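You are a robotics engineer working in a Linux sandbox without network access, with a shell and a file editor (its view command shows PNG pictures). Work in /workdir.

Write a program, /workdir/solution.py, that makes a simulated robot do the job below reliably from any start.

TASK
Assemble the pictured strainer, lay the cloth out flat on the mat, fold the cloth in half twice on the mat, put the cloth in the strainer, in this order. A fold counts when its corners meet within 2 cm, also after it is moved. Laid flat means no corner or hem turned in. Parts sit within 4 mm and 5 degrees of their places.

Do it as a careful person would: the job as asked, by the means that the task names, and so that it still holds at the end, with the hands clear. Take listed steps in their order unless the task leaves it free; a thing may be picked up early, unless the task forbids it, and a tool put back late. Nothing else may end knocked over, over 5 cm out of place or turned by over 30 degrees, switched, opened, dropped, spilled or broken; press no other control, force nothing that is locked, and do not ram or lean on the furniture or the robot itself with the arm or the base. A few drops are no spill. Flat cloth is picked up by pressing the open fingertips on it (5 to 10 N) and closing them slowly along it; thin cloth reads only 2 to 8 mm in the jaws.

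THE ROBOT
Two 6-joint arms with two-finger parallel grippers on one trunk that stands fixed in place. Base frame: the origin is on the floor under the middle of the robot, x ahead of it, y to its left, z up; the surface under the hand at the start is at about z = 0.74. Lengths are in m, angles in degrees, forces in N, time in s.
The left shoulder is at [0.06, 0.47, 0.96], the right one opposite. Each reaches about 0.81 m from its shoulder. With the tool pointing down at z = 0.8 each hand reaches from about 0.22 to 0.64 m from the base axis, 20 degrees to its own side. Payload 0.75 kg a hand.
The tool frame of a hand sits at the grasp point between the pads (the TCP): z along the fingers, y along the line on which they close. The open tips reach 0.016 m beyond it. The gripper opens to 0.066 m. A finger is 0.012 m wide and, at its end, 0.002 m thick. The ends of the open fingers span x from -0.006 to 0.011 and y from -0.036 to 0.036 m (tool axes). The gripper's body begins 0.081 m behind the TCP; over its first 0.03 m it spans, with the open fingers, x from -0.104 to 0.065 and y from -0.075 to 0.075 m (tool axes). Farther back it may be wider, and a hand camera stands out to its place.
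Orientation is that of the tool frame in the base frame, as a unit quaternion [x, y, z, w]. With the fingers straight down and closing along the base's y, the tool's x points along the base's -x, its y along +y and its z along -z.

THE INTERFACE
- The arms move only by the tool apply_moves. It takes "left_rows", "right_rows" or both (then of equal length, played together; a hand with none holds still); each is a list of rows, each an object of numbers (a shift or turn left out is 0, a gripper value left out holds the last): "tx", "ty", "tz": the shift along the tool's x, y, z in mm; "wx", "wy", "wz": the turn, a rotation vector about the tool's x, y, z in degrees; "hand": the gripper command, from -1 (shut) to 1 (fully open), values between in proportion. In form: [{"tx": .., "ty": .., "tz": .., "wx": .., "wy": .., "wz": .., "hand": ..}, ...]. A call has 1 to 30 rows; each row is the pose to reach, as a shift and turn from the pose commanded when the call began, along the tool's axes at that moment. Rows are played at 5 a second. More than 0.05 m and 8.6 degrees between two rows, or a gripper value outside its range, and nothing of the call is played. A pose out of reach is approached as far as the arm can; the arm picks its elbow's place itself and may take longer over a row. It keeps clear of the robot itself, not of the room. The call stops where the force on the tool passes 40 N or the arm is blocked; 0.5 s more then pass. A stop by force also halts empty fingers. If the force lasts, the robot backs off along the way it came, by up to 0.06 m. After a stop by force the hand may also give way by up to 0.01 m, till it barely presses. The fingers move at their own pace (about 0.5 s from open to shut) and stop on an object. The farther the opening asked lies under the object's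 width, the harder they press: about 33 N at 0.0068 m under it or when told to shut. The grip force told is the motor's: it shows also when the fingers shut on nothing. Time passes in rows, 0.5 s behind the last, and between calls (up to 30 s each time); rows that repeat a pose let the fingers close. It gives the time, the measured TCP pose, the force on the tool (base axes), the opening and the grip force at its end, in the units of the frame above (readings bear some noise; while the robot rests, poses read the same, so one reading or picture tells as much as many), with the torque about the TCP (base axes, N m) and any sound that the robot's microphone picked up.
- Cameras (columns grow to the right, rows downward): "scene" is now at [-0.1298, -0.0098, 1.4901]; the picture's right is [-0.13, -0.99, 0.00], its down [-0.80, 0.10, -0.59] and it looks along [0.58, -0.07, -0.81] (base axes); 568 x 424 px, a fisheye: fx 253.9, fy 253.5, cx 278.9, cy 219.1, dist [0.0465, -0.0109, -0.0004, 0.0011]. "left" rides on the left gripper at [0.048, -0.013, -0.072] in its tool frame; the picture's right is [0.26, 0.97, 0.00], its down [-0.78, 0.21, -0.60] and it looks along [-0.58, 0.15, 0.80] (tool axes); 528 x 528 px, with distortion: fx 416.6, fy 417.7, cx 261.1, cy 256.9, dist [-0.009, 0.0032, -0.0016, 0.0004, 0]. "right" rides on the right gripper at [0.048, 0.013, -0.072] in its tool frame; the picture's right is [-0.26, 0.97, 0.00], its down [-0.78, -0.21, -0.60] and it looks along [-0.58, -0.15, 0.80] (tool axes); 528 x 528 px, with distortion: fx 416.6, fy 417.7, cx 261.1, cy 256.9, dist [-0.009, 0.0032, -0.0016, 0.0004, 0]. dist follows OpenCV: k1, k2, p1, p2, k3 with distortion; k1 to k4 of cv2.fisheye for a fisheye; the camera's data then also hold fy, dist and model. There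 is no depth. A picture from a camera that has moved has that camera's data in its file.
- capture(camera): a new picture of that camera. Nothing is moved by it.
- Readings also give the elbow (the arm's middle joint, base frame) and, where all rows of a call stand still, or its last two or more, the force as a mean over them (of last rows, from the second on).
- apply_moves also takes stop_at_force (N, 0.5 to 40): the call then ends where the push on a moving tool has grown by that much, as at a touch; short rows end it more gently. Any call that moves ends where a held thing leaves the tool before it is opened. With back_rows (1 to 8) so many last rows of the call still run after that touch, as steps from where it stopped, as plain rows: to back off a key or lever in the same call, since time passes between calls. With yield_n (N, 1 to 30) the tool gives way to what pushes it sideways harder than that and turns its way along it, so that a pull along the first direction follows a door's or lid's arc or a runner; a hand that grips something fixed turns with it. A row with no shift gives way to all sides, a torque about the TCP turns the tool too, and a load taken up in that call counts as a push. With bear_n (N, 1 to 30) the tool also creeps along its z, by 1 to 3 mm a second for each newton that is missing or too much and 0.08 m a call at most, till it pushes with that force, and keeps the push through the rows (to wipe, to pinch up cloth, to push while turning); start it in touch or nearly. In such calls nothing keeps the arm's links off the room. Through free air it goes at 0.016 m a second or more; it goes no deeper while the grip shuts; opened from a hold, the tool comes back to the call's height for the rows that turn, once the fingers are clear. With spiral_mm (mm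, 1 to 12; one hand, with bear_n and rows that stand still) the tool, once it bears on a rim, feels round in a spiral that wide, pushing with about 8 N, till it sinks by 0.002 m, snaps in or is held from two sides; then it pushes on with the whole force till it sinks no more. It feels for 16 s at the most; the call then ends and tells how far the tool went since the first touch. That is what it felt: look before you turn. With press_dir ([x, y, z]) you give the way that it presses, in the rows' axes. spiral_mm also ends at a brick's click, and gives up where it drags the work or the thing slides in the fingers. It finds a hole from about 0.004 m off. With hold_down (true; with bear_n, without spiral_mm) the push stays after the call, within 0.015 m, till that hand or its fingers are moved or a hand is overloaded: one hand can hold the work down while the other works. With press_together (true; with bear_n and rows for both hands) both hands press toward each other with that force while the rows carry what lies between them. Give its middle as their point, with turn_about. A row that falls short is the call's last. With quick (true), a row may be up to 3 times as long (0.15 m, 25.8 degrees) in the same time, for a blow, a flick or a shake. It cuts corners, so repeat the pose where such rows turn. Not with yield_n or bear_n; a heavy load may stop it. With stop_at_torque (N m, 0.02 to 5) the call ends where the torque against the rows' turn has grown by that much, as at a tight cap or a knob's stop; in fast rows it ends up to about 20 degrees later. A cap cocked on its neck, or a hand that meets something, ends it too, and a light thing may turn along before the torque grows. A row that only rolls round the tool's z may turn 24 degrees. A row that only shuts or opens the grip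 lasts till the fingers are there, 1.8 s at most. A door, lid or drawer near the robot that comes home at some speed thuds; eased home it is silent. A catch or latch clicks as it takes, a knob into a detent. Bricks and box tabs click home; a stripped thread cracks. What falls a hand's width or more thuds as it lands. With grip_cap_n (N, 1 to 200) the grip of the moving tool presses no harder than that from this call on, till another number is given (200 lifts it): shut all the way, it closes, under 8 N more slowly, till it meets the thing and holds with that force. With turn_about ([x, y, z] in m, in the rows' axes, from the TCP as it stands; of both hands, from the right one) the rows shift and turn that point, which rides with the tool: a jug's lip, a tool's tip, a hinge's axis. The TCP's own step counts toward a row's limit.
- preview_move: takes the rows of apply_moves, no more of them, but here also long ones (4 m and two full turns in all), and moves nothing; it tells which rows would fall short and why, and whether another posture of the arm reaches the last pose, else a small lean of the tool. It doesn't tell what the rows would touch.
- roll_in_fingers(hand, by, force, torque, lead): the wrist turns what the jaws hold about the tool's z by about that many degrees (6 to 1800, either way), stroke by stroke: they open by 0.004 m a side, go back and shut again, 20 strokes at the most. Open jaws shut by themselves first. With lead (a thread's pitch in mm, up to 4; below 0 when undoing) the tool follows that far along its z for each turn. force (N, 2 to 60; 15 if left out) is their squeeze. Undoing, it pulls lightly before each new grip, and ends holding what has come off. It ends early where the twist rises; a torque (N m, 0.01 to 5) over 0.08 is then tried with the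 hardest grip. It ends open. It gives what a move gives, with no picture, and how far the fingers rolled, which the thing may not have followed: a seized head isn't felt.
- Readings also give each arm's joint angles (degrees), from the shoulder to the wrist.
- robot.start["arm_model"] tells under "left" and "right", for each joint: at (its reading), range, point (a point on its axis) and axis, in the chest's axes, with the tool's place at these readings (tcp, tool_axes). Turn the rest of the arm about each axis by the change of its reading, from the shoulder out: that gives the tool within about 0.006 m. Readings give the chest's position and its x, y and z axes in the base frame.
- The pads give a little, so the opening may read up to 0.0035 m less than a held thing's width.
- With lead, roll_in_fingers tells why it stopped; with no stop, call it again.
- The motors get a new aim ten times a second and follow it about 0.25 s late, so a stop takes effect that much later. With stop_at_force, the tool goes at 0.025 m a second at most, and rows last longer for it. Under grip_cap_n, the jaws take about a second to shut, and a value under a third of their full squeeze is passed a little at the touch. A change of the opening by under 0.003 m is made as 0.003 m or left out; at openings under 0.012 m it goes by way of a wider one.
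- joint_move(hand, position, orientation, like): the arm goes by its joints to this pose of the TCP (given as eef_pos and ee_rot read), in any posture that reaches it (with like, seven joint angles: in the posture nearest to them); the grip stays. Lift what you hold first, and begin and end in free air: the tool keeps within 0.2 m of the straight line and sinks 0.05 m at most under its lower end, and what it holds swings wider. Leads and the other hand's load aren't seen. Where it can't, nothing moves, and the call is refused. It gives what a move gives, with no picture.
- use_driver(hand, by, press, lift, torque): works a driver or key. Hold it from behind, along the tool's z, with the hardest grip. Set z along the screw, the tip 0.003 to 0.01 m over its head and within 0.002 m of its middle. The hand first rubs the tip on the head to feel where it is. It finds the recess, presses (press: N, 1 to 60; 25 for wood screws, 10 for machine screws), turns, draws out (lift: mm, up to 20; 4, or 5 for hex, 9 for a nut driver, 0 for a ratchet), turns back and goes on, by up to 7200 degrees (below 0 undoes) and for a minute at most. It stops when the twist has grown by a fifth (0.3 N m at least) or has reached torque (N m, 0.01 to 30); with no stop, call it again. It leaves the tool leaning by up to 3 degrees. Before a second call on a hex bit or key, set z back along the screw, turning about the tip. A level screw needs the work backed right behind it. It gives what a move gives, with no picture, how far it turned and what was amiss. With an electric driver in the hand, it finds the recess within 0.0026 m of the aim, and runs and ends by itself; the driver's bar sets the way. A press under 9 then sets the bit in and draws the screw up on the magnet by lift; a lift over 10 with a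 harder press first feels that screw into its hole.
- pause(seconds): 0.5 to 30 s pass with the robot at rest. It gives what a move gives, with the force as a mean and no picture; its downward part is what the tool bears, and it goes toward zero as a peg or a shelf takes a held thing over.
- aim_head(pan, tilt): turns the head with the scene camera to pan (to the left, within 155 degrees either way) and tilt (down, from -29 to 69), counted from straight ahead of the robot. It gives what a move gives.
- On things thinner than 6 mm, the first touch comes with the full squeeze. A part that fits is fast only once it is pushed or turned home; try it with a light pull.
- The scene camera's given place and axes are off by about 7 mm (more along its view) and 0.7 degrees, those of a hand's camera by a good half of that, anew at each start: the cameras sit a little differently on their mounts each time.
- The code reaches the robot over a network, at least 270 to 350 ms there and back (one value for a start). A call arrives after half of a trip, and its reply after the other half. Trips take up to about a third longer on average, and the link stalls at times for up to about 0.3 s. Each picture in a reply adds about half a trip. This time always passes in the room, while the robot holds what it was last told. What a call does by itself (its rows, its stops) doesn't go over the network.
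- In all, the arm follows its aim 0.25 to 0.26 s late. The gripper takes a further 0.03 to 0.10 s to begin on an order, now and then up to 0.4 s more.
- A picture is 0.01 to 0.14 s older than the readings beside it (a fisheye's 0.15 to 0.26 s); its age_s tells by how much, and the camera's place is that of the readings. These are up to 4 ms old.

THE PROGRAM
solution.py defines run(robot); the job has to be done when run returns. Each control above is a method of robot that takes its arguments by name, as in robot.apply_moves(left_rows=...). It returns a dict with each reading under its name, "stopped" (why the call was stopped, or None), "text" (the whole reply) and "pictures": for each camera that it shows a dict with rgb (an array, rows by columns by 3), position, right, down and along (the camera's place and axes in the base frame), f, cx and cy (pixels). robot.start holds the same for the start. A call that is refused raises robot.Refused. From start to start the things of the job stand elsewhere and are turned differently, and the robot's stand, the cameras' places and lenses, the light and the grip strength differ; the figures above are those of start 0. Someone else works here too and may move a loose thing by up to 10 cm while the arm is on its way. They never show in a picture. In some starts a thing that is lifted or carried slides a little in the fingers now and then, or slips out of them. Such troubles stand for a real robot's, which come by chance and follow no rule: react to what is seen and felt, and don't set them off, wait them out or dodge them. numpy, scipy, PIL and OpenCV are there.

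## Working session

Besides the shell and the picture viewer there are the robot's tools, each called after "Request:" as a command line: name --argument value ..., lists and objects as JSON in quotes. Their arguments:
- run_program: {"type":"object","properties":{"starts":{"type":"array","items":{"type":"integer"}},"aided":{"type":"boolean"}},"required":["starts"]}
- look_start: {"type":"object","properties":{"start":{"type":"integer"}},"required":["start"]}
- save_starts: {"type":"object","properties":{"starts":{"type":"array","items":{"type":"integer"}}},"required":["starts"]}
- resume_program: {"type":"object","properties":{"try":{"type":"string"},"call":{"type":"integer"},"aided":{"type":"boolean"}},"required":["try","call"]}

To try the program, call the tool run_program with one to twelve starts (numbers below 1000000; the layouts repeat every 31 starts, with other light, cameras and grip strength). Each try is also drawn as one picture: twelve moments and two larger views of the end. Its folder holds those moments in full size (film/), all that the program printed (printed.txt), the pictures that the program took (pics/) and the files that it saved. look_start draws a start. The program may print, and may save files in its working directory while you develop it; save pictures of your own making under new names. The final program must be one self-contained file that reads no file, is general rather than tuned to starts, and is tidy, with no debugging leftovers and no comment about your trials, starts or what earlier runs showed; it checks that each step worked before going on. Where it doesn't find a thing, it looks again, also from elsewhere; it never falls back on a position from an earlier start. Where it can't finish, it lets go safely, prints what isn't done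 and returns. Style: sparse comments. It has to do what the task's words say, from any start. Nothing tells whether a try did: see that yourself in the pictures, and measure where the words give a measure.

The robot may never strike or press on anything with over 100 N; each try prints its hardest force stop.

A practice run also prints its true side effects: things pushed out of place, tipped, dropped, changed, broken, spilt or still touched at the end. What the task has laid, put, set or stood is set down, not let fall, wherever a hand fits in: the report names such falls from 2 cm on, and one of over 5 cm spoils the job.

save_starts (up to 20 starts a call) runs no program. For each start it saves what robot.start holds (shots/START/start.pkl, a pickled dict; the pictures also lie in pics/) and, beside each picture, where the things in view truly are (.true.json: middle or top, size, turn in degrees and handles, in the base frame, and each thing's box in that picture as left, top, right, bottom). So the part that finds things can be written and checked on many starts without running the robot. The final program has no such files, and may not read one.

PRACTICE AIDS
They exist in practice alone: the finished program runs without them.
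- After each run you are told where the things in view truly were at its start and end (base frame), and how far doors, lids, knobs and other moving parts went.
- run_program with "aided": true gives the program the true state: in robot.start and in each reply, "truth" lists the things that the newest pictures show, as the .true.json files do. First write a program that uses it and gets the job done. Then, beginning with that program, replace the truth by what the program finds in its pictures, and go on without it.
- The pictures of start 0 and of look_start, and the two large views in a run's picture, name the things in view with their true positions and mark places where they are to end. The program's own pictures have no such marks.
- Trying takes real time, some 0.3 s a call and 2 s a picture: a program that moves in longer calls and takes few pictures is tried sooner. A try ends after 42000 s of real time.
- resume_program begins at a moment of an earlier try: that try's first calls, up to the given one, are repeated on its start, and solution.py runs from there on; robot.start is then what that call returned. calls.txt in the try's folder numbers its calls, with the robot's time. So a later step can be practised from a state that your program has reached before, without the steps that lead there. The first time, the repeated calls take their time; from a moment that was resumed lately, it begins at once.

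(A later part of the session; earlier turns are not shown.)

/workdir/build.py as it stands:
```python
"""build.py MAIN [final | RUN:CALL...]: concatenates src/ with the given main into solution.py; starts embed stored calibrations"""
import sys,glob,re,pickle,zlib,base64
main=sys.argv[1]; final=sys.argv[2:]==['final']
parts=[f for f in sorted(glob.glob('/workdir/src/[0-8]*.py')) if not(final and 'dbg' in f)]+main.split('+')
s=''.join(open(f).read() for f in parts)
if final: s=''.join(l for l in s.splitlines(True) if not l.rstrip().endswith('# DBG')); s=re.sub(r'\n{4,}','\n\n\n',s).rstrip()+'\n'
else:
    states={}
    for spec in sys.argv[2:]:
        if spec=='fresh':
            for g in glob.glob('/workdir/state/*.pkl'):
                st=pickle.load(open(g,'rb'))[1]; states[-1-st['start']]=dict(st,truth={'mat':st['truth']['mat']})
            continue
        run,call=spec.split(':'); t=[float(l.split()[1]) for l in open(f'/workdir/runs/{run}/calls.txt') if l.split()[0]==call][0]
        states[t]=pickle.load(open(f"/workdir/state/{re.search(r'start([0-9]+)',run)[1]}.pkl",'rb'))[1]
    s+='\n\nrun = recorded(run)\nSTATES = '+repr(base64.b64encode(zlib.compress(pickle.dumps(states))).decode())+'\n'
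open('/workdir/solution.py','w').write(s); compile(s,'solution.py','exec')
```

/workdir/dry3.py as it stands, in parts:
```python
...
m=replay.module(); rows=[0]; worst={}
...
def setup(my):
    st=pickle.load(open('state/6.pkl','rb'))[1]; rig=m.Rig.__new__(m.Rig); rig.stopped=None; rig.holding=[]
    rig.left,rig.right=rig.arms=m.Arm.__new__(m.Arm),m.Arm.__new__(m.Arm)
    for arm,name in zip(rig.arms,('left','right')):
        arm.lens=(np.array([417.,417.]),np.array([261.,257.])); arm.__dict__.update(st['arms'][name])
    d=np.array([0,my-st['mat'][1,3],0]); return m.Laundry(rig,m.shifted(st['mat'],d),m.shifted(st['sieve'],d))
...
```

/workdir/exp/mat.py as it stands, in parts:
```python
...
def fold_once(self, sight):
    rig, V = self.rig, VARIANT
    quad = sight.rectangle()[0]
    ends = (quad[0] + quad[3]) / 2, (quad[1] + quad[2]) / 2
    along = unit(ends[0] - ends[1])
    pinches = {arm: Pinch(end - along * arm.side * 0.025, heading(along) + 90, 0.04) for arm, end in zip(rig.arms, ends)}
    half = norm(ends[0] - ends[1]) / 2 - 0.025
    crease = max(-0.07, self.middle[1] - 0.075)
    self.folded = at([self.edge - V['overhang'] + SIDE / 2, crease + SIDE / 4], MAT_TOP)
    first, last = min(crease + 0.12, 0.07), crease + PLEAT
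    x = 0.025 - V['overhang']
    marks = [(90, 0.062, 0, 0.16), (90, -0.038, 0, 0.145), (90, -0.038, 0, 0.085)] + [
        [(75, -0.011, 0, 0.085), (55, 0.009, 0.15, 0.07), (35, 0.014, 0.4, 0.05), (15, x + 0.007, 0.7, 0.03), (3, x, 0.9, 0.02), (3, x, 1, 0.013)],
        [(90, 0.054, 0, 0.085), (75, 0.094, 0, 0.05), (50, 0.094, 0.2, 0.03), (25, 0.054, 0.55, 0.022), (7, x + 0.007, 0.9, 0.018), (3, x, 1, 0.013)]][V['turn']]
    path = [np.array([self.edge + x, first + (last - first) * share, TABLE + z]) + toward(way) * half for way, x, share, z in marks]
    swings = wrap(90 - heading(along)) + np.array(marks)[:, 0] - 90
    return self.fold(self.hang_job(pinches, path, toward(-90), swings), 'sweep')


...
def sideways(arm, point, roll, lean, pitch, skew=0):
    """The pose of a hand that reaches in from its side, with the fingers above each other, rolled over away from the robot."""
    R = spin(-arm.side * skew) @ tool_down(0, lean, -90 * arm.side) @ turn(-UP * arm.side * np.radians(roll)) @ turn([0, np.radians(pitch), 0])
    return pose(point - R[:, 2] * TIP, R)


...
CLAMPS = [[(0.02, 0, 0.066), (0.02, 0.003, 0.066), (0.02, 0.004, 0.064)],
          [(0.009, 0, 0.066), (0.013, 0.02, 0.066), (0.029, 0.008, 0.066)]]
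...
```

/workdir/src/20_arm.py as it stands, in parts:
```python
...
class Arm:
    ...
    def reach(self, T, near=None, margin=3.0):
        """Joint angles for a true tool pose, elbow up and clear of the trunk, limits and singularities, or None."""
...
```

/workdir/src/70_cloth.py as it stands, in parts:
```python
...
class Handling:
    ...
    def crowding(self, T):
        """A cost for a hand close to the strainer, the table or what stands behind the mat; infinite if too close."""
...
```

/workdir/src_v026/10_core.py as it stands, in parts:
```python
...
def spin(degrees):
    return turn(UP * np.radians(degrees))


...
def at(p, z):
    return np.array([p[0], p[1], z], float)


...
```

```bash
cd /workdir && cat src/10_core.py src/60_cloth_vision.py
```

```text
"""Assemble the strainer, lay the cloth flat, fold it twice and put it in the strainer."""
import collections
import contextlib
import functools
import itertools

import cv2
import numpy as np
from scipy.ndimage import map_coordinates, maximum_filter1d
from scipy.spatial.transform import Rotation

TABLE = 0.74
MAT_TOP = TABLE + 0.004
UP = np.array([0.0, 0.0, 1.0])


class Failed(Exception):
    """A step that could not be completed."""


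# ---------------------------------------------------------------- geometry

def unit(v):
    v = np.asarray(v, float)
    return v / np.maximum(np.linalg.norm(v, axis=-1, keepdims=True), 1e-12)


def norm(v):
    return np.linalg.norm(v, axis=-1)


def turn(rotvec):
    return cv2.Rodrigues(np.asarray(rotvec, float))[0]


def rotvec(R):
    return Rotation.from_matrix(R).as_rotvec()


def spin(degrees):
    return turn(UP * np.radians(degrees))


def heading(v):
    return np.degrees(np.arctan2(v[1], v[0]))


def toward(degrees):
    return spin(degrees)[:, 0]


def wrap(degrees, period=360):
    return (degrees + period / 2) % period - period / 2


def at(p, z):
    return np.array([p[0], p[1], z], float)


def pose(p, R=np.eye(3)):
    T = np.eye(4)
    T[:3, :3], T[:3, 3] = R, p
    return T


def apply(T, points):
    return np.asarray(points, float) @ T[:3, :3].T + T[:3, 3]


def inverse(T):
    return pose(-T[:3, :3].T @ T[:3, 3], T[:3, :3].T)


def shifted(T, v):
    return pose(T[:3, 3] + v, T[:3, :3])


def backed(T, distance):
    return shifted(T, -T[:3, 2] * distance)


def nudged(T, x):
    """T shifted by x[:3] and turned about its own origin by x[3:], in base axes."""
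    return pose(T[:3, 3] + x[:3], turn(x[3:]) @ T[:3, :3])


def difference(A, B):
    """The nudge that takes B to A."""
    return np.r_[A[:3, 3] - B[:3, 3], rotvec(A[:3, :3] @ B[:3, :3].T)]


def orthonormal(M):
    U, _, V = np.linalg.svd(np.asarray(M, float))
    return U @ V


def tool_down(yaw, lean=0.0, lean_heading=None):
    """Fingers down, the hand camera looking along yaw; the tips then swung by lean toward lean_heading."""
    axis = np.cross(toward(yaw if lean_heading is None else lean_heading), UP)
    return turn(axis * np.radians(lean)) @ spin(yaw) @ np.diag([-1.0, 1.0, -1.0])


def least_squares(residuals, x, scale=1.0, steps=5):
    """Gauss-Newton with Cauchy weights; x is in units of its prior spread about zero."""
    x = np.array(x, float)
    for _ in range(steps):
        r = residuals(x)
        J = np.stack([(residuals(x + 1e-3 * e) - r) / 1e-3 for e in np.eye(len(x))], 1)
        w = 1 / (1 + (r / scale) ** 2)
        x -= np.linalg.solve(J.T @ (J * w[:, None]) + np.eye(len(x)), J.T @ (w * r) + x)
    return x


def disc(radius):
    size = 2 * int(round(radius)) + 1
    return cv2.getStructuringElement(cv2.MORPH_ELLIPSE, (size, size))


def blur(image, sigma):
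    return cv2.GaussianBlur(np.asarray(image, np.float32), (0, 0), sigma)


def largest(mask):
    count, labels, stats, _ = cv2.connectedComponentsWithStats(mask.astype(np.uint8))
    if count < 2:
        return np.zeros(mask.shape, bool)
    return labels == 1 + np.argmax(stats[1:, cv2.CC_STAT_AREA])


# ---------------------------------------------------------------- pictures

class View:
    """One picture with its lens, its pose T and colour features."""

    def __init__(self, picture, balance, hidden=None):
        self.raw = np.asarray(picture['rgb'])[..., :3]
        axes = np.array([picture['right'], picture['down'], picture['along']]).T
        self.given = self.T = pose(picture['position'], orthonormal(axes))
        self.f = np.array([picture['f'], picture.get('fy', picture['f'])])
        self.c = np.array([picture['cx'], picture['cy']])
        self.dist = np.array(picture['dist'], float)
        self.fisheye = picture['model'] == 'fisheye'
        self.hidden = np.zeros(self.raw.shape[:2], bool) if hidden is None else hidden
        self.develop(balance)

    def develop(self, balance):
        self.rgb = self.raw.astype(np.float32) * np.float32(balance)
        logs = np.log(blur(self.rgb, 0.5 if self.fisheye else 0.8) + 4)
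        self.red = logs[..., 0] - logs[..., 1]
        self.blue = logs[..., 2] - logs[..., 1]
        self.light = logs[..., 1]
        self.dark = self.raw.max(2) < 55

    @property
    def eye(self):
        return self.T[:3, 3]

    def project(self, points):
        X = (np.asarray(points, float) - self.eye) @ self.T[:3, :3]
        d = self.dist
        if self.fisheye:
            r = np.hypot(X[..., 0], X[..., 1]) + 1e-12
            t = np.arctan2(r, X[..., 2])
            gain = t * np.polyval([d[3], d[2], d[1], d[0], 1], t * t) / r
            return X[..., :2] * gain[..., None] * self.f + self.c
        z = np.maximum(X[..., 2], 1e-3)
        x, y = X[..., 0] / z, X[..., 1] / z
        r2 = np.minimum(x * x + y * y, 2)
        k = np.polyval([d[4], d[1], d[0], 1], r2)
        u = x * k + 2 * d[2] * x * y + d[3] * (r2 + 2 * x * x)
        v = y * k + 2 * d[3] * x * y + d[2] * (r2 + 2 * y * y)
        return np.stack([u, v], -1) * self.f + self.c

    def own_rays(self, pixels):
        K = np.array([[self.f[0], 0, self.c[0]], [0, self.f[1], self.c[1]], [0, 0, 1]])
        undistort = cv2.fisheye.undistortPoints if self.fisheye else cv2.undistortPoints
        flat = undistort(np.asarray(pixels, float).reshape(-1, 1, 2), K, self.dist).reshape(-1, 2)
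        return np.c_[flat, np.ones(len(flat))]

    def land(self, own_rays, z):
        rays = own_rays @ self.T[:3, :3].T
        return self.eye + rays * ((z - self.eye[2]) / rays[:, 2])[:, None]

    @staticmethod
    def sample(image, pixels, outside=0.0):
        return map_coordinates(np.asarray(image, np.float32), [pixels[..., 1], pixels[..., 0]], order=1, cval=outside)


class Plan:
    """A level grid onto which pictures are mapped; rows run along x, columns along y."""

    def __init__(self, centre, half_x, half_y, step):
        self.step = step
        self.origin = np.array([centre[0] - half_x, centre[1] - half_y])
        self.z = centre[2]
        self.shape = (int(round(2 * half_x / step)) + 1, int(round(2 * half_y / step)) + 1)
        self.points = self.place(np.stack(np.indices(self.shape), -1))

    def place(self, cells):
        xy = self.origin + np.asarray(cells) * self.step
        return np.concatenate([xy, np.full(xy.shape[:-1] + (1,), self.z)], -1)

    def cell(self, points):
        return (np.asarray(points)[..., :2] - self.origin) / self.step

    def map(self, view, *images):
        """The images on the grid, and last where the view sees it."""
        uv = view.project(self.points).astype(np.float32)
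        maps = [cv2.remap(np.asarray(i, np.float32), uv, None, cv2.INTER_LINEAR) for i in images + (~view.hidden,)]
        return maps[:-1] + [maps[-1] > 0.99]

    def read(self, image, points):
        return View.sample(image, self.cell(points)[..., ::-1])

    def box(self, mask):
        """Middle, side lengths and heading of the smallest rectangle round the mask."""
        centre, size, angle = cv2.minAreaRect(np.argwhere(mask).astype(np.float32))
        return self.place(centre), np.array(size) * self.step, angle



# ---------------------------------------------------------------- seeing the cloth

SIDE = 0.27
TABLE_EDGE = 0.236
STRIPE = 0.035
Corner = collections.namedtuple('Corner', 'place inward angle doubt index')


def stripes(view):
    return ramp(view.red, 0.2, 0.5) * ramp(view.blue, -0.36, -0.26) * ~view.dark


def linen(view):
    """How much each pixel looks like the cloth. Paper is told from it by being a little bluer."""
    pale = ramp(view.blue, -0.34, -0.25) * ramp(view.red, -0.07, -0.01) * ramp(view.blue, 0.03, -0.02) * ~view.dark
    plain = (pale > 0.9) & (view.red < 0.1)
    striped = plain & (blur(stripes(view), 3) > 0.02)
    if striped.sum() < 30:
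        return pale
    paper = plain & (blur((view.blue - np.median(view.blue[striped]) - 0.036) * plain, 2.5) > 0)
    paper = cv2.morphologyEx(np.uint8(paper), cv2.MORPH_OPEN, disc(2))
    count, labels, stats, _ = cv2.connectedComponentsWithStats(paper)
    sheets = np.isin(labels, np.flatnonzero(stats[:, cv2.CC_STAT_AREA] > 500)) & (paper > 0)
    return pale * (1 - cv2.dilate(np.uint8(sheets), disc(3)))


def bright(view):
    """Which pixels are about as bright as the cloth: that tells it from the grey floor."""
    light, near = view.light + view.red, blur(stripes(view) * linen(view), 3) > 0.1
    return light > np.percentile(light[near], 60) - 0.5 if near.any() else ~view.dark


def cloth_places(view):
    """Where the scene camera shows bright, faintly striped patches on the table, the likeliest first."""
    plan = Plan([0.51, 0, TABLE + 0.015], 0.28, 0.67, 0.003)
    pale, red, light, seen = plan.map(view, linen(view), view.red, view.light)
    patch = cv2.morphologyEx(np.uint8((pale > 0.5) & (light > np.median(light[seen]) + 0.1)), cv2.MORPH_OPEN, disc(3))
    count, labels, _, middles = cv2.connectedComponentsWithStats(patch)
    lines = ramp(red - cv2.morphologyEx(red, cv2.MORPH_OPEN, disc(3)), 0.03, 0.1) * cv2.erode(patch, disc(2))
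    weights = np.bincount(labels.ravel(), lines.ravel(), count)
    return [plan.place(middles[i, ::-1]) for i in np.argsort(-weights)[:2] if weights[i] > 3]


def line_through(points):
    """A point on the line that fits the points, and its direction."""
    line = cv2.fitLine(np.float32(points[:, :2] * 1000), cv2.DIST_HUBER, 2, 0.01, 0.001).ravel().astype(float)
    return at(line[2:] / 1000, points[0, 2]), at(line[:2], 0)


def crossing(a, b):
    return a[0] + a[1] * np.linalg.lstsq(np.c_[a[1], -b[1]], b[0] - a[0], rcond=None)[0][0]


class Sight:
    """The cloth's footprint as the views show it."""

    def __init__(self, views, centre, half=0.3, step=0.001):
        self.views = views
        for view in views:
            hands = cv2.morphologyEx(np.uint8(view.dark), cv2.MORPH_OPEN, disc(6))
            view.hidden = view.hidden | (cv2.dilate(hands, disc(8)) > 0)
        self.plan = plan = Plan(centre + UP * 0.001, half, half, step)
        likeness = hull(plan, views, linen) * np.maximum(hull(plan, views, bright), plan.points[..., 0] > TABLE_EDGE + 0.008)
        mask = (blur(likeness, 1) > 0.5).astype(np.uint8)
        mask = cv2.morphologyEx(cv2.morphologyEx(mask, cv2.MORPH_OPEN, disc(0.002 / step)), cv2.MORPH_CLOSE, disc(0.003 / step))
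        self.maps = [plan.map(view, stripes(view), view.light) for view in views]
        self.red, seen = np.max([(red * seen, seen) for red, _, seen in self.maps], 0)
        count, labels = cv2.connectedComponents(mask)
        weights = np.bincount(labels.ravel(), self.red.ravel() * mask.ravel(), count)
        mask = np.uint8((labels == np.argmax(weights)) & (mask > 0))
        contours = cv2.findContours(mask, cv2.RETR_EXTERNAL, cv2.CHAIN_APPROX_NONE)[0]
        self.mask = cv2.drawContours(mask, contours, -1, 1, -1) > 0
        self.outline = plan.place(contours[0][:, 0, ::-1]) if contours else np.zeros((0, 3))
        self.points = plan.points[self.mask]
        self.area = self.mask.sum() * (step / SIDE) ** 2
        self.found = self.area > 0.06 and weights.max() * step ** 2 > 5e-5
        self.middle = (self.points.min(0) + self.points.max(0)) / 2 if self.found else centre
        self.seen = cv2.erode(np.uint8(seen), disc(3), borderValue=0)
        self.whole = self.found and plan.read(self.seen, self.outline).mean() > 0.995
        dbg_sight(self)  # DBG

    def inward(self, p, radius=0.03):
        near = self.points[norm(self.points[:, :2] - p[:2]) < radius]
        return unit(at(near.mean(0) - p, 0))

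    def gap(self, p):
        return norm(self.outline[:, :2] - p[:2]).min()

    def walk(self, start, steps):
        return self.outline[(start + np.asarray(steps)) % len(self.outline)]

    def shading(self, p):
        """How unevenly the cloth round p is lit: little where it lies flat."""
        near = (norm(self.plan.points[..., :2] - p[:2]) < 0.022) & (cv2.erode(np.uint8(self.mask), disc(1)) > 0)
        samples = [light[near & seen & (red < 0.05)] for red, light, seen in self.maps]
        return np.mean([sample.std() for sample in samples if len(sample) > 40] or [0.1])

    def unlike_corner(self, place, inward):
        """How poorly the stripes near place match those of the cloth's corners, which have one beside either hem."""
        along = np.arange(0.006, 0.034, 0.002)[:, None]
        misfits = []
        for u, v in itertools.permutations([spin(45) @ inward, spin(-45) @ inward]):
            stripe = max(self.plan.read(self.red, place + u * along + v * (gap + slope * (along - 0.006))).mean()
                         - abs(gap - STRIPE) / 0.04 - 0.7 * abs(slope)
                         for gap in STRIPE + np.linspace(-0.01, 0.01, 11) for slope in np.linspace(-0.3, 0.3, 7))
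            margin = self.plan.read(self.red, place + u * along + v * np.arange(0.003, 0.022, 0.002)[:, None, None]).mean()
            misfits.append(1.8 * (1 - max(stripe, 0)) + 15 * min(margin, 0.1))
        return min(misfits)

    def corners(self):
        """The convex corners of the outline, those most like a corner of flat cloth first."""
        out, reach = self.outline, 22
        back, ahead = unit(np.roll(out, reach, 0) - out), unit(np.roll(out, -reach, 0) - out)
        sharpness = np.where(self.plan.read(self.mask, out + unit(back + ahead) * 0.006) > 0.5, (back * ahead).sum(1), -1)
        found = []
        for i in np.flatnonzero((sharpness >= maximum_filter1d(sharpness, 2 * reach, mode='wrap')) & (sharpness > -0.7)):
            legs = [self.walk(i, way * np.arange(6, 34)) for way in (1, -1)]
            lines = [line_through(leg) for leg in legs]
            ways = [way * np.sign(way @ (leg[-1] - leg[0])) for (_, way), leg in zip(lines, legs)]
            angle, place = np.degrees(np.arccos(np.clip(ways[0] @ ways[1], -1, 1))), crossing(*lines)
            blunt, inward = min(self.gap(place), 0.015), unit(ways[0] + ways[1])
            place = place if blunt < 0.005 else out[i]
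            doubt = (max(angle - 90, 0) / 29 + blunt / 0.03 + min(self.shading(out[i]), 0.1) / 0.042 + self.unlike_corner(place, inward)
                     + 3 * (self.plan.read(self.seen, place[None])[0] < 0.5))
            found.append(Corner(place, inward, angle, doubt, i))
        return sorted(found, key=lambda corner: corner.doubt)

    def legs(self, corner):
        """The points up to which the outline runs straight from the corner, both ways."""
        for way in (1, -1):
            walk = self.walk(corner.index, way * np.arange(130))
            bows = [np.abs(np.cross(walk[:n] - corner.place, unit(walk[n] - corner.place))[:, 2]).max() for n in range(20, 130)]
            yield walk[19 + np.argmax(np.r_[bows, 1] > 0.005)]

    def off_hem(self, a, b):
        """How far the outline between two corners is from being a straight edge as long as the cloth's side."""
        count = wrap(b.index - a.index, len(self.outline))
        edge = self.walk(a.index, np.arange(abs(count) + 1, dtype=int) * int(np.sign(count)))
        bow = np.abs(np.cross(edge - a.place, unit(b.place - a.place))[:, 2]).max()
        return abs(norm(b.place - a.place) - SIDE) + bow

    def pairs(self):
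        """Pairs of corners that may be neighbouring corners of the cloth, with their doubts, the likeliest first."""
        found = [(a.doubt + b.doubt + min(self.off_hem(a, b) / 0.02, 2), a, b) for a, b in itertools.combinations(self.corners, 2)
                 if 0.14 < norm(a.place - b.place) < SIDE + 0.025]
        return sorted(found, key=lambda pair: pair[0])

    def quad(self):
        """The crossings of four straight lines along the outline: near left, near right, far right and far left."""
        box = np.array([at(p, self.plan.z) for p in cv2.boxPoints(cv2.minAreaRect(np.float32(self.outline[:, :2])))])
        for band in (0.03, 0.012, 0.008):
            lines = []
            for a, b in zip(box, np.roll(box, -1, 0)):
                along, across = ((self.outline - a) @ np.c_[unit(b - a), np.cross(unit(b - a), UP)]).T
                near = self.outline[(np.abs(across) < band) & (np.abs(along - norm(b - a) / 2) < 0.42 * norm(b - a))]
                lines.append(line_through(np.r_[near, [a, b]]))
            box = np.array([crossing(lines[i - 1], lines[i]) for i in range(4)])
        slant = wrap(heading(box[0] + box[1] - box[2] - box[3]), 90)
        return np.array(sorted(box, key=lambda p: (heading(p - box.mean(0)) - slant - 90) % 360))

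    def rectangle(self):
        """The quad's corners as the outline has them, its side lengths, and how far the outline strays from it."""
        quad = self.quad()
        ends = list(zip(quad, np.roll(quad, -1, 0)))
        marks = np.concatenate([np.linspace(a, b, 60) for a, b in ends])
        distances = norm(marks[:, None, :2] - self.outline[None, :, :2])
        stray = max(distances.min(0).max(), distances.min(1).max())
        places = [corner.place for corner in self.corners]
        corners = np.array([min(places + [p], key=lambda q: norm(q - p) or 0.012) for p in quad])
        return corners, np.array([norm(b - a) for a, b in ends]), stray
```

```bash
cd /workdir && cat dry3.py && cat > an43.py <<'EOF'
from dry3 import *
import itertools
for my in (-0.05,0,0.05,0.1):
    w=setup(my); arm=w.rig.right
    for dy in (-0.075,-0.05):
        y=max(-0.07,my+dy); rim=m.at([0.268,y],0)
        print('my',my,'crease',round(y,3))
        for lean in (55,50,45,40,35):
            row=[]
            for skew in (0,10,20,30,40):
                inward,z,_=m.CLAMPS[0][-1]
                marks=[(-0.02,0.13,0.066),(-0.012,0.01,0.066),(-0.008,-0.001,0.066)]+m.CLAMPS[0]+[(inward,z+(0.013-z)*s,0.066*(1-s)) for s in (0.25,0.5,0.7,0.85,1)]
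                across=m.spin(-arm.side*skew)@[0,-arm.side*np.cos(np.radians(lean)),np.sin(np.radians(lean))]
                poses=[m.sideways(arm,m.at(rim,m.TABLE+z)-[0,arm.side*i,0]+(o/2+0.002)*across,0,lean,0,skew) for i,z,o in marks]
                r=all(arm.reach(T,margin=2) is not None for T in poses); c=max(w.crowding(T) for T in poses)
                row.append(('R' if r else '-')+'%4.1f'%c)
            print('  ',lean,row)
EOF
python3 an43.py
```

```text
"""dry3.py [steps]: plans every cloth step kinematically on made-up outlines, for each place of the mat"""
import sys,os,pickle,time,numpy as np,cv2,replay,traceback
os.environ['DBGLOG']='/tmp/dbg.txt'
m=replay.module(); rows=[0]; worst={}
def play(rig,paths,widths=None,forces=None,**o):
    for i in range(len(next(iter(paths.values())))):
        for arm,p in paths.items():
            worst['jump']=max(worst.get('jump',0),np.abs(p[i]-arm.goal).max()); arm.goal=arm.q=arm.aim=p[i]; arm.width=0.002
        g=m.arm_gap({a:a.q for a in rig.arms}); worst['gap']=min(worst.get('gap',1),g)
        if g<0.003: worst[traceback.extract_stack()[-3].name+str(traceback.extract_stack()[-3].lineno)]=g
    rows[0]+=len(p); return True
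def sync(rig,arm,q): arm.goal=arm.q=arm.aim=q; arm.lost=False
def stretch(w,width):
    w.through(w.line(m.at([0.48,w.place[1]],1.01),TAUT[0])); return TAUT[0]
TAUT=[0.33]; m.Laundry.stretch=stretch; m.DBG['draw']=None
m.Rig.play=play; m.Rig.sync=sync; m.Rig.rest=lambda *a:None; m.Rig.settle=lambda *a:True; m.Rig.look=lambda rig,arm=None:None; m.last_force=lambda a:0
Real=m.Sight
def made(poly):
    s=Real.__new__(Real); poly=np.array(poly,float); s.plan=plan=m.Plan(m.at(poly.mean(0),m.MAT_TOP+0.001),0.3,0.3,0.001)
    mask=np.zeros(plan.shape,np.uint8); cv2.fillPoly(mask,[np.int32(np.round(plan.cell(poly)[:,::-1]))],1); s.mask=mask>0
    s.outline=plan.place(cv2.findContours(mask,0,1)[0][0][:,0,::-1]); s.points=plan.points[s.mask]; s.maps=[]
    s.area=s.mask.sum()*1e-6/m.SIDE**2; s.found=s.whole=True; s.middle=s.points.mean(0); s.shading=lambda p:0.02; s.unlike_corner=lambda *a:0.5; s.seen=np.ones(plan.shape,np.uint8); return s
def setup(my):
    st=pickle.load(open('state/6.pkl','rb'))[1]; rig=m.Rig.__new__(m.Rig); rig.stopped=None; rig.holding=[]
    rig.left,rig.right=rig.arms=m.Arm.__new__(m.Arm),m.Arm.__new__(m.Arm)
    for arm,name in zip(rig.arms,('left','right')):
        arm.lens=(np.array([417.,417.]),np.array([261.,257.])); arm.__dict__.update(st['arms'][name])
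    d=np.array([0,my-st['mat'][1,3],0]); return m.Laundry(rig,m.shifted(st['mat'],d),m.shifted(st['sieve'],d))
def rect(c,hx,hy,a=0): return [(c+m.spin(a)@[x,y,0])[:2] for x,y in ((-hx,hy),(-hx,-hy),(hx,-hy),(hx,hy))]
if __name__=='__main__':
  for my in (-0.05,0,0.05,0.1):
    w=setup(my); p=w.place; nxt=[None]; m.Sight=lambda *a,**k:nxt[0]
    def corner(k):
        def f():
            way=np.array([0,1.,0]); sd=np.cross(m.UP,way); tip=np.array([0.42,min(my,-.01)+k,0])
            nxt[0]=made([q[:2] for q in(tip,tip+(way+sd)*.08,tip+way*.3,tip+(way-sd)*.08)])
            w.look(np.array([0.6,my+0.33,0.74])); return w.open_out(made([(0.68,my+0.38),(0.58,my+0.39),(0.55,my+0.3),(0.57,my+0.25),(0.6,my+0.23),(0.66,my+0.27)]),int(k*100)%3)
        return f
    def hem(poly):
        s=made(poly); w.look(s.middle); return w.lay_by_corners(s,s.pairs()[:3])
    def var(f,**k):
        def g(): m.VARIANT.update(k); return f()
        return g
    one=lambda:(w.look(p),w.fold_once(made(rect(p,.135,.135,2))))[1]
    def two():
        c=w.strip; w.look(c,.17); return w.fold_again(made(rect(c,.07,.135,2+w.slant)))
    def stow(real=True):
        def f():
            m.VARIANT['way']=-135 if real else 135*w.side; w.folded=m.at([.368,max(0,my-.085)],m.MAT_TOP); w.look(w.folded,.14); r=w.stow(made(rect(w.folded,.069,.069,2)),w.sieve[:3,3]+m.UP*m.MESH_HEIGHT if real else m.at([.39,max(0,my-.08)],m.MAT_TOP),0 if w.side>0 else 1); w.look(w.sieve[:3,3],.13); return r
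        return f
    def sq(k):
        def f():
            q=np.array(rect(p,.135,.135,2)); q[2:,1]+=0.02*(1-2*k); w.look(p); return w.square_up(made(q),k)
        return f
    def pat():
        c=m.at([w.strip[0],max(.015,my-.04)],m.MAT_TOP); w.look(c,.14); return w.pat(made(rect(c,.069,.069,2)))
    def only(poly,k):
        s=made(poly); w.look(s.middle); return w.lay_by_corners(s,[q for q in s.pairs() if (q[1].place+q[2].place)[0]*k>2*k*s.middle[0]+.1])
    tri=lambda:hem([(0.30,my+0.2),(0.30,my-0.12),(0.385,my-0.173),(0.53,my+0.057)])
    steps=dict(corner=corner(0),corner2=corner(.04),tri=var(tri,hem=0,hem_release='back'),tri2=var(lambda:hem([(0.30,my+0.16),(0.30,my-0.16),(0.45,my-0.02)]),hem_release='low'),
        far=var(lambda:only(rect(p,.135,.135),1),hem=1,hem_release='plain'),near0=var(lambda:only(rect(p,.135,.135),-1),near=0),near1=var(lambda:only(rect(p,.135,.135),-1),near=1),
        sq0=sq(0),sq1=sq(1),one=one,two=var(two,zslide=1),two0=var(two,zslide=0),pat=pat)
    for k in ('fence','pleat','hem','across'): steps['stow_'+k]=var(stow(),stow=k); steps['mock_'+k]=var(stow(False),stow=k)
    out=[]
    for name,f in steps.items():
        m.Rig.mean=0
        if sys.argv[1:] and name not in sys.argv[1:] and name.split('_')[0] not in sys.argv[1:]: continue
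        TAUT[0]=0.25 if name=='tri2' else 0.33; rows[0]=0; worst.clear(); t=time.time(); m.dbg('=====',my,name)
        try: r=f()
        except m.Failed as e: r='FAILED '+str(e); m.dbg(traceback.format_exc()); w.rig.holding=[]
        if w.rig.holding: w.put_down()
        print(my,name,r,'rows',rows[0],'cpu %.1f'%(time.time()-t),{k:round(float(v),3) for k,v in worst.items()},flush=True)
my -0.05 crease -0.07
   55 ['R 0.8', 'R 0.8', 'R 0.8', 'R 0.8', 'R 0.8']
   50 ['R 0.3', 'R 0.3', 'R 0.3', 'R 0.3', 'R 0.3']
   45 ['R 0.1', 'R 0.1', 'R 0.1', 'R 0.1', 'R 0.1']
   40 ['R 0.0', 'R 0.0', 'R 0.0', 'R 0.0', 'R 0.0']
   35 ['R 0.0', 'R 0.0', 'R 0.0', 'R 0.0', 'R 0.0']
my -0.05 crease -0.07
   55 ['R 0.8', 'R 0.8', 'R 0.8', 'R 0.8', 'R 0.8']
   50 ['R 0.3', 'R 0.3', 'R 0.3', 'R 0.3', 'R 0.3']
   45 ['R 0.1', 'R 0.1', 'R 0.1', 'R 0.1', 'R 0.1']
   40 ['R 0.0', 'R 0.0', 'R 0.0', 'R 0.0', 'R 0.0']
   35 ['R 0.0', 'R 0.0', 'R 0.0', 'R 0.0', 'R 0.0']
my 0 crease -0.07
   55 ['R 0.8', 'R inf', 'R 0.8', 'R 0.8', 'R inf']
   50 ['R 0.3', 'R inf', 'R 0.4', 'R 0.5', 'R 0.9']
   45 ['R 0.1', 'R 0.6', 'R 0.1', 'R 0.1', 'R 0.4']
   40 ['R 0.0', 'R 0.0', 'R 0.0', 'R 0.0', 'R 0.0']
   35 ['R 0.0', 'R 0.0', 'R 0.0', 'R 0.0', 'R 0.0']
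my 0 crease -0.05
   55 ['R 0.8', 'R 0.8', 'R 0.8', 'R 0.8', 'R 0.8']
   50 ['R 0.3', 'R 0.3', 'R 0.3', 'R 0.3', 'R 0.3']
   45 ['R 0.1', 'R 0.1', 'R 0.1', 'R 0.1', 'R 0.1']
   40 ['R 0.0', 'R 0.0', 'R 0.0', 'R 0.0', 'R 0.0']
   35 ['R 0.0', 'R 0.0', 'R 0.0', 'R 0.0', 'R 0.0']
my 0.05 crease -0.025
   55 ['R inf', 'R inf', 'R inf', 'R inf', 'R inf']
   50 ['R 0.6', 'R inf', 'R 0.9', 'R 0.8', 'R inf']
   45 ['R 0.1', 'R 0.9', 'R 0.5', 'R 0.3', 'R 0.7']
   40 ['R 0.0', 'R 0.4', 'R 0.0', 'R 0.0', 'R 0.1']
   35 ['R 0.0', 'R 0.0', 'R 0.0', 'R 0.0', 'R 0.0']
my 0.05 crease 0.0
   55 ['R 0.8', 'R 0.8', 'R 0.8', 'R 0.8', 'R 0.8']
   50 ['R 0.3', 'R 0.3', 'R 0.3', 'R 0.3', 'R 0.3']
   45 ['R 0.1', 'R 0.1', 'R 0.1', 'R 0.1', 'R 0.1']
   40 ['R 0.0', 'R 0.0', 'R 0.0', 'R 0.0', 'R 0.0']
   35 ['R 0.0', 'R 0.0', 'R 0.0', 'R 0.0', 'R 0.0']
my 0.1 crease 0.025
   55 ['R inf', 'R inf', 'R inf', 'R inf', 'R inf']
   50 ['R 0.6', 'R inf', 'R 0.9', 'R 0.8', 'R inf']
   45 ['R 0.1', 'R 0.9', 'R 0.5', 'R 0.3', 'R 0.7']
   40 ['R 0.0', 'R 0.4', 'R 0.0', 'R 0.0', 'R 0.1']
   35 ['R 0.0', 'R 0.0', 'R 0.0', 'R 0.0', 'R 0.0']
my 0.1 crease 0.05
   55 ['R 0.8', 'R 0.8', 'R 0.8', 'R 0.8', 'R 0.8']
   50 ['R 0.3', 'R 0.3', 'R 0.3', 'R 0.3', 'R 0.3']
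   45 ['R 0.1', 'R 0.1', 'R 0.1', 'R 0.1', 'R 0.1']
   40 ['R 0.0', 'R 0.0', 'R 0.0', 'R 0.0', 'R 0.0']
   35 ['R 0.0', 'R 0.0', 'R 0.0', 'R 0.0', 'R 0.0']
```

```bash
cd /workdir && sed -i 's/crease = max(-0.07, self.middle\[1\] - 0.075)/crease = max(-0.07, self.middle[1] - 0.06)/; s/itertools.product((V\[.lean.\], V\[.lean.\] - 5), (10, 15, 20))/itertools.product((55, 50, 45, 40), (10, 15, 20, 25))/' exp/mat.py && sed -i 's/my-.075/my-.06/g' dry6.py && python3 build.py exp/mat.py+exp/e12.py fresh && rm -f /tmp/dbg.txt; LEGS=1 python3 dry6.py one0 one1 c0 c1; grep -E "=====|clamp|no side" /tmp/dbg.txt | grep -v clamped | head -50
```

```text
-0.05 one0 True rows 128 cpu 4.0 {'jump': 0.193, 'gap': 0.012}
-0.05 one1 True rows 131 cpu 4.1 {'jump': 0.208, 'gap': 0.012}
-0.05 c0 True rows 95 cpu 0.7 {'jump': 0.208, 'gap': 0.019}
-0.05 c1 True rows 117 cpu 0.7 {'jump': 0.157, 'gap': 0.009}
0 one0 True rows 126 cpu 4.1 {'jump': 0.185, 'gap': 0.011}
0 one1 True rows 125 cpu 4.1 {'jump': 0.237, 'gap': 0.011}
0 c0 True rows 98 cpu 0.7 {'jump': 0.237, 'gap': 0.025}
0 c1 True rows 119 cpu 0.7 {'jump': 0.166, 'gap': 0.025}
0.05 one0 True rows 123 cpu 4.0 {'jump': 0.14, 'gap': 0.013}
0.05 one1 True rows 123 cpu 3.8 {'jump': 0.229, 'gap': 0.013}
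0.05 c0 True rows 96 cpu 0.7 {'jump': 0.229, 'gap': 0.024}
0.05 c1 True rows 119 cpu 0.7 {'jump': 0.168, 'gap': 0.015}
0.1 one0 True rows 120 cpu 3.8 {'jump': 0.185, 'gap': 0.012}
0.1 one1 True rows 119 cpu 3.9 {'jump': 0.216, 'gap': 0.014}
0.1 c0 FAILED the hands do not reach across the cloth rows 11 cpu 0.8 {'jump': 0.138, 'gap': 0.012}
0.1 c1 FAILED the hands do not reach across the cloth rows 1 cpu 0.8 {'jump': 0.0, 'gap': 0.045}
[0 0s p0] ===== -0.05 one0
[0 0s p0] ===== -0.05 one1
[0 0s p0] ===== -0.05 c0
[0 0s p0] clamp left 55 10 [0.2748 0.0447 0.7546]
[0 0s p0] clamp right 55 10 [ 0.2748 -0.053   0.7546]
[0 0s p0] ===== -0.05 c1
[0 0s p0] clamp left 55 10 [0.2748 0.0357 0.7546]
[0 0s p0] clamp right 55 10 [ 0.2748 -0.044   0.7546]
[0 0s p0] ===== 0 one0
[0 0s p0] ===== 0 one1
[0 0s p0] ===== 0 c0
[0 0s p0] clamp left 55 10 [0.2748 0.0547 0.7546]
[0 0s p0] clamp right 55 10 [ 0.2748 -0.043   0.7546]
[0 0s p0] ===== 0 c1
[0 0s p0] clamp left 55 10 [0.2748 0.0457 0.7546]
[0 0s p0] clamp right 55 10 [ 0.2748 -0.034   0.7546]
[0 0s p0] ===== 0.05 one0
[0 0s p0] ===== 0.05 one1
[0 0s p0] ===== 0.05 c0
[0 0s p0] clamp left 55 10 [0.2748 0.1047 0.7546]
[0 0s p0] clamp right 55 10 [0.2748 0.007  0.7546]
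[0 0s p0] ===== 0.05 c1
[0 0s p0] clamp left 55 10 [0.2748 0.0957 0.7546]
[0 0s p0] clamp right 55 10 [0.2748 0.016  0.7546]
[0 0s p0] ===== 0.1 one0
[0 0s p0] ===== 0.1 one1
[0 0s p0] ===== 0.1 c0
[0 0s p0] clamp left 55 10 [0.2748 0.1547 0.7546]
[0 0s p0] clamp right 55 10 [0.2748 0.057  0.7546]
[0 0s p0] no side pose right [0.5153 0.0343 0.766 ] 180.0
[0 0s p0] ===== 0.1 c1
[0 0s p0] clamp left 55 10 [0.2748 0.1457 0.7546]
[0 0s p0] clamp right 55 10 [0.2748 0.066  0.7546]
[0 0s p0] no side pose right [0.515  0.0343 0.766 ] 180.0
```

```bash
cd /workdir && sed -i 's/crease = max(-0.07, self.middle\[1\] - 0.06)/crease = np.clip(self.middle[1] - 0.06, -0.07, 0.02)/' exp/mat.py && sed -i 's/max(-.07,my-.06)/np.clip(my-.06,-.07,.02)/g' dry6.py && python3 build.py exp/mat.py+exp/e12.py fresh && rm -f /tmp/dbg.txt; LEGS=1 python3 dry6.py one0 one1 c0 c1 | tail -4; grep -E "=====|clamp|side" /tmp/dbg.txt | grep -v clamped | tail -34
```

```text
0.1 one0 True rows 120 cpu 3.8 {'jump': 0.185, 'gap': 0.011}
0.1 one1 True rows 121 cpu 3.8 {'jump': 0.197, 'gap': 0.013}
0.1 c0 FAILED the hands do not reach across the cloth rows 11 cpu 0.8 {'jump': 0.157, 'gap': 0.011}
0.1 c1 FAILED the hands do not reach across the cloth rows 1 cpu 0.8 {'jump': 0.0, 'gap': 0.045}
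[0 0s p0] side right [0.4915 0.0415 0.7888] 153 [45.  0.  5.] [ 39.  61.  50.  48.  54. 160.]
[0 0s p0] no side pose right [0.5156 0.0406 0.76  ] 180.0
    routes[arm] = self.side_route(arm, np.r_[points, away], rolls, leans, np.r_[skew + (V['skew'] - skew) * s, [V['skew']] * 5], arm.reach(poses[-1], margin=0))
  File "/workdir/solution.py", line 2409, in side_route
[0 0s p0] ===== 0.1 c1
[0 0s p0] clamp left 55 10 [0.2748 0.1257 0.7546]
[0 0s p0] side left [0.2938 0.125  0.7787] 21 [60.  0. 10.] [ 31.  35. 127. 105.  56. -50.]
[0 0s p0] side left [0.3174 0.1242 0.8065] 45 [60.  0. 10.] [ 29.  31. 124.  98.  55. -17.]
[0 0s p0] side left [0.3458 0.1235 0.8331] 67 [60.  0. 10.] [ 26.  29. 119.  91.  57.  14.]
[0 0s p0] side left [0.3742 0.1232 0.8489] 82 [60.  0. 10.] [ 25.  29. 113.  86.  58.  35.]
[0 0s p0] side left [0.4026 0.1235 0.8518] 93 [60.  0. 10.] [ 23.  32. 106.  82.  60.  50.]
[0 0s p0] side left [0.431  0.1244 0.8414] 106 [60.  0.  5.] [ 22.  35. 103.  85.  57.  64.]
[0 0s p0] side left [0.4594 0.1257 0.8194] 126 [60.  0.  5.] [20. 41. 96. 83. 59. 84.]
[0 0s p0] side left [0.4878 0.1274 0.7888] 153 [55.  0.  5.] [ 20.  47.  87.  77.  56. 118.]
[0 0s p0] side left [0.5115 0.129  0.76  ] 180 [50.  0.  5.] [ 20.  52.  79.  70.  55. 151.]
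[0 0s p0] side left [0.5115 0.126  0.765 ] 180 [50.  0.  5.] [ 20.  52.  79.  69.  55. 151.]
[0 0s p0] side left [0.5115 0.164  0.766 ] 180 [50.  0.  5.] [ 16.  50.  83.  69.  57. 147.]
[0 0s p0] side left [0.5115 0.17   0.79  ] 162 [45.  0.  5.] [ 17.  45.  84.  61.  56. 137.]
[0 0s p0] side left [0.5115 0.17   0.83  ] 144 [40.  0.  5.] [ 19.  40.  82.  52.  58. 130.]
[0 0s p0] side left [0.5115 0.17   0.87  ] 125 [35.  0.  5.] [ 20.  35.  79.  44.  61. 122.]
[0 0s p0] clamp right 40 20 [0.2745 0.0463 0.7543]
[0 0s p0] side right [0.2938 0.0475 0.7784] 21 [50.  0. 25.] [50. 46. 87. 70. 50. -7.]
[0 0s p0] side right [0.3179 0.049  0.8062] 45 [50.  0. 20.] [49. 43. 87. 68. 48. 23.]
[0 0s p0] side right [0.3468 0.0505 0.8329] 67 [45.  0. 15.] [49. 41. 82. 56. 47. 62.]
[0 0s p0] side right [0.3757 0.0516 0.8487] 82 [50.  0. 15.] [45. 43. 77. 60. 52. 73.]
[0 0s p0] side right [0.4046 0.0521 0.8516] 93 [50.  0. 10.] [44. 44. 74. 59. 50. 88.]
[0 0s p0] side right [0.4335 0.052  0.8413] 106 [45.  0. 10.] [ 43.  50.  63.  49.  54. 111.]
[0 0s p0] side right [0.4624 0.0515 0.8193] 126 [40.  0. 10.] [ 42.  58.  49.  40.  60. 139.]
[0 0s p0] side right [0.4913 0.0505 0.7888] 153 [45.  0.  5.] [ 39.  63.  47.  47.  54. 162.]
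[0 0s p0] side right [0.5154 0.0496 0.76  ] 180 [55.  5.  0.] [ 38.  64.  56.  70.  41. 168.]
[0 0s p0] side right [0.5154 0.0526 0.765 ] 180 [55.  5.  5.] [ 37.  67.  50.  65.  47. 171.]
[0 0s p0] no side pose right [0.5154 0.0146 0.766 ] 180.0
    routes[arm] = self.side_route(arm, np.r_[points, away], rolls, leans, np.r_[skew + (V['skew'] - skew) * s, [V['skew']] * 5], arm.reach(poses[-1], margin=0))
  File "/workdir/solution.py", line 2409, in side_route
```

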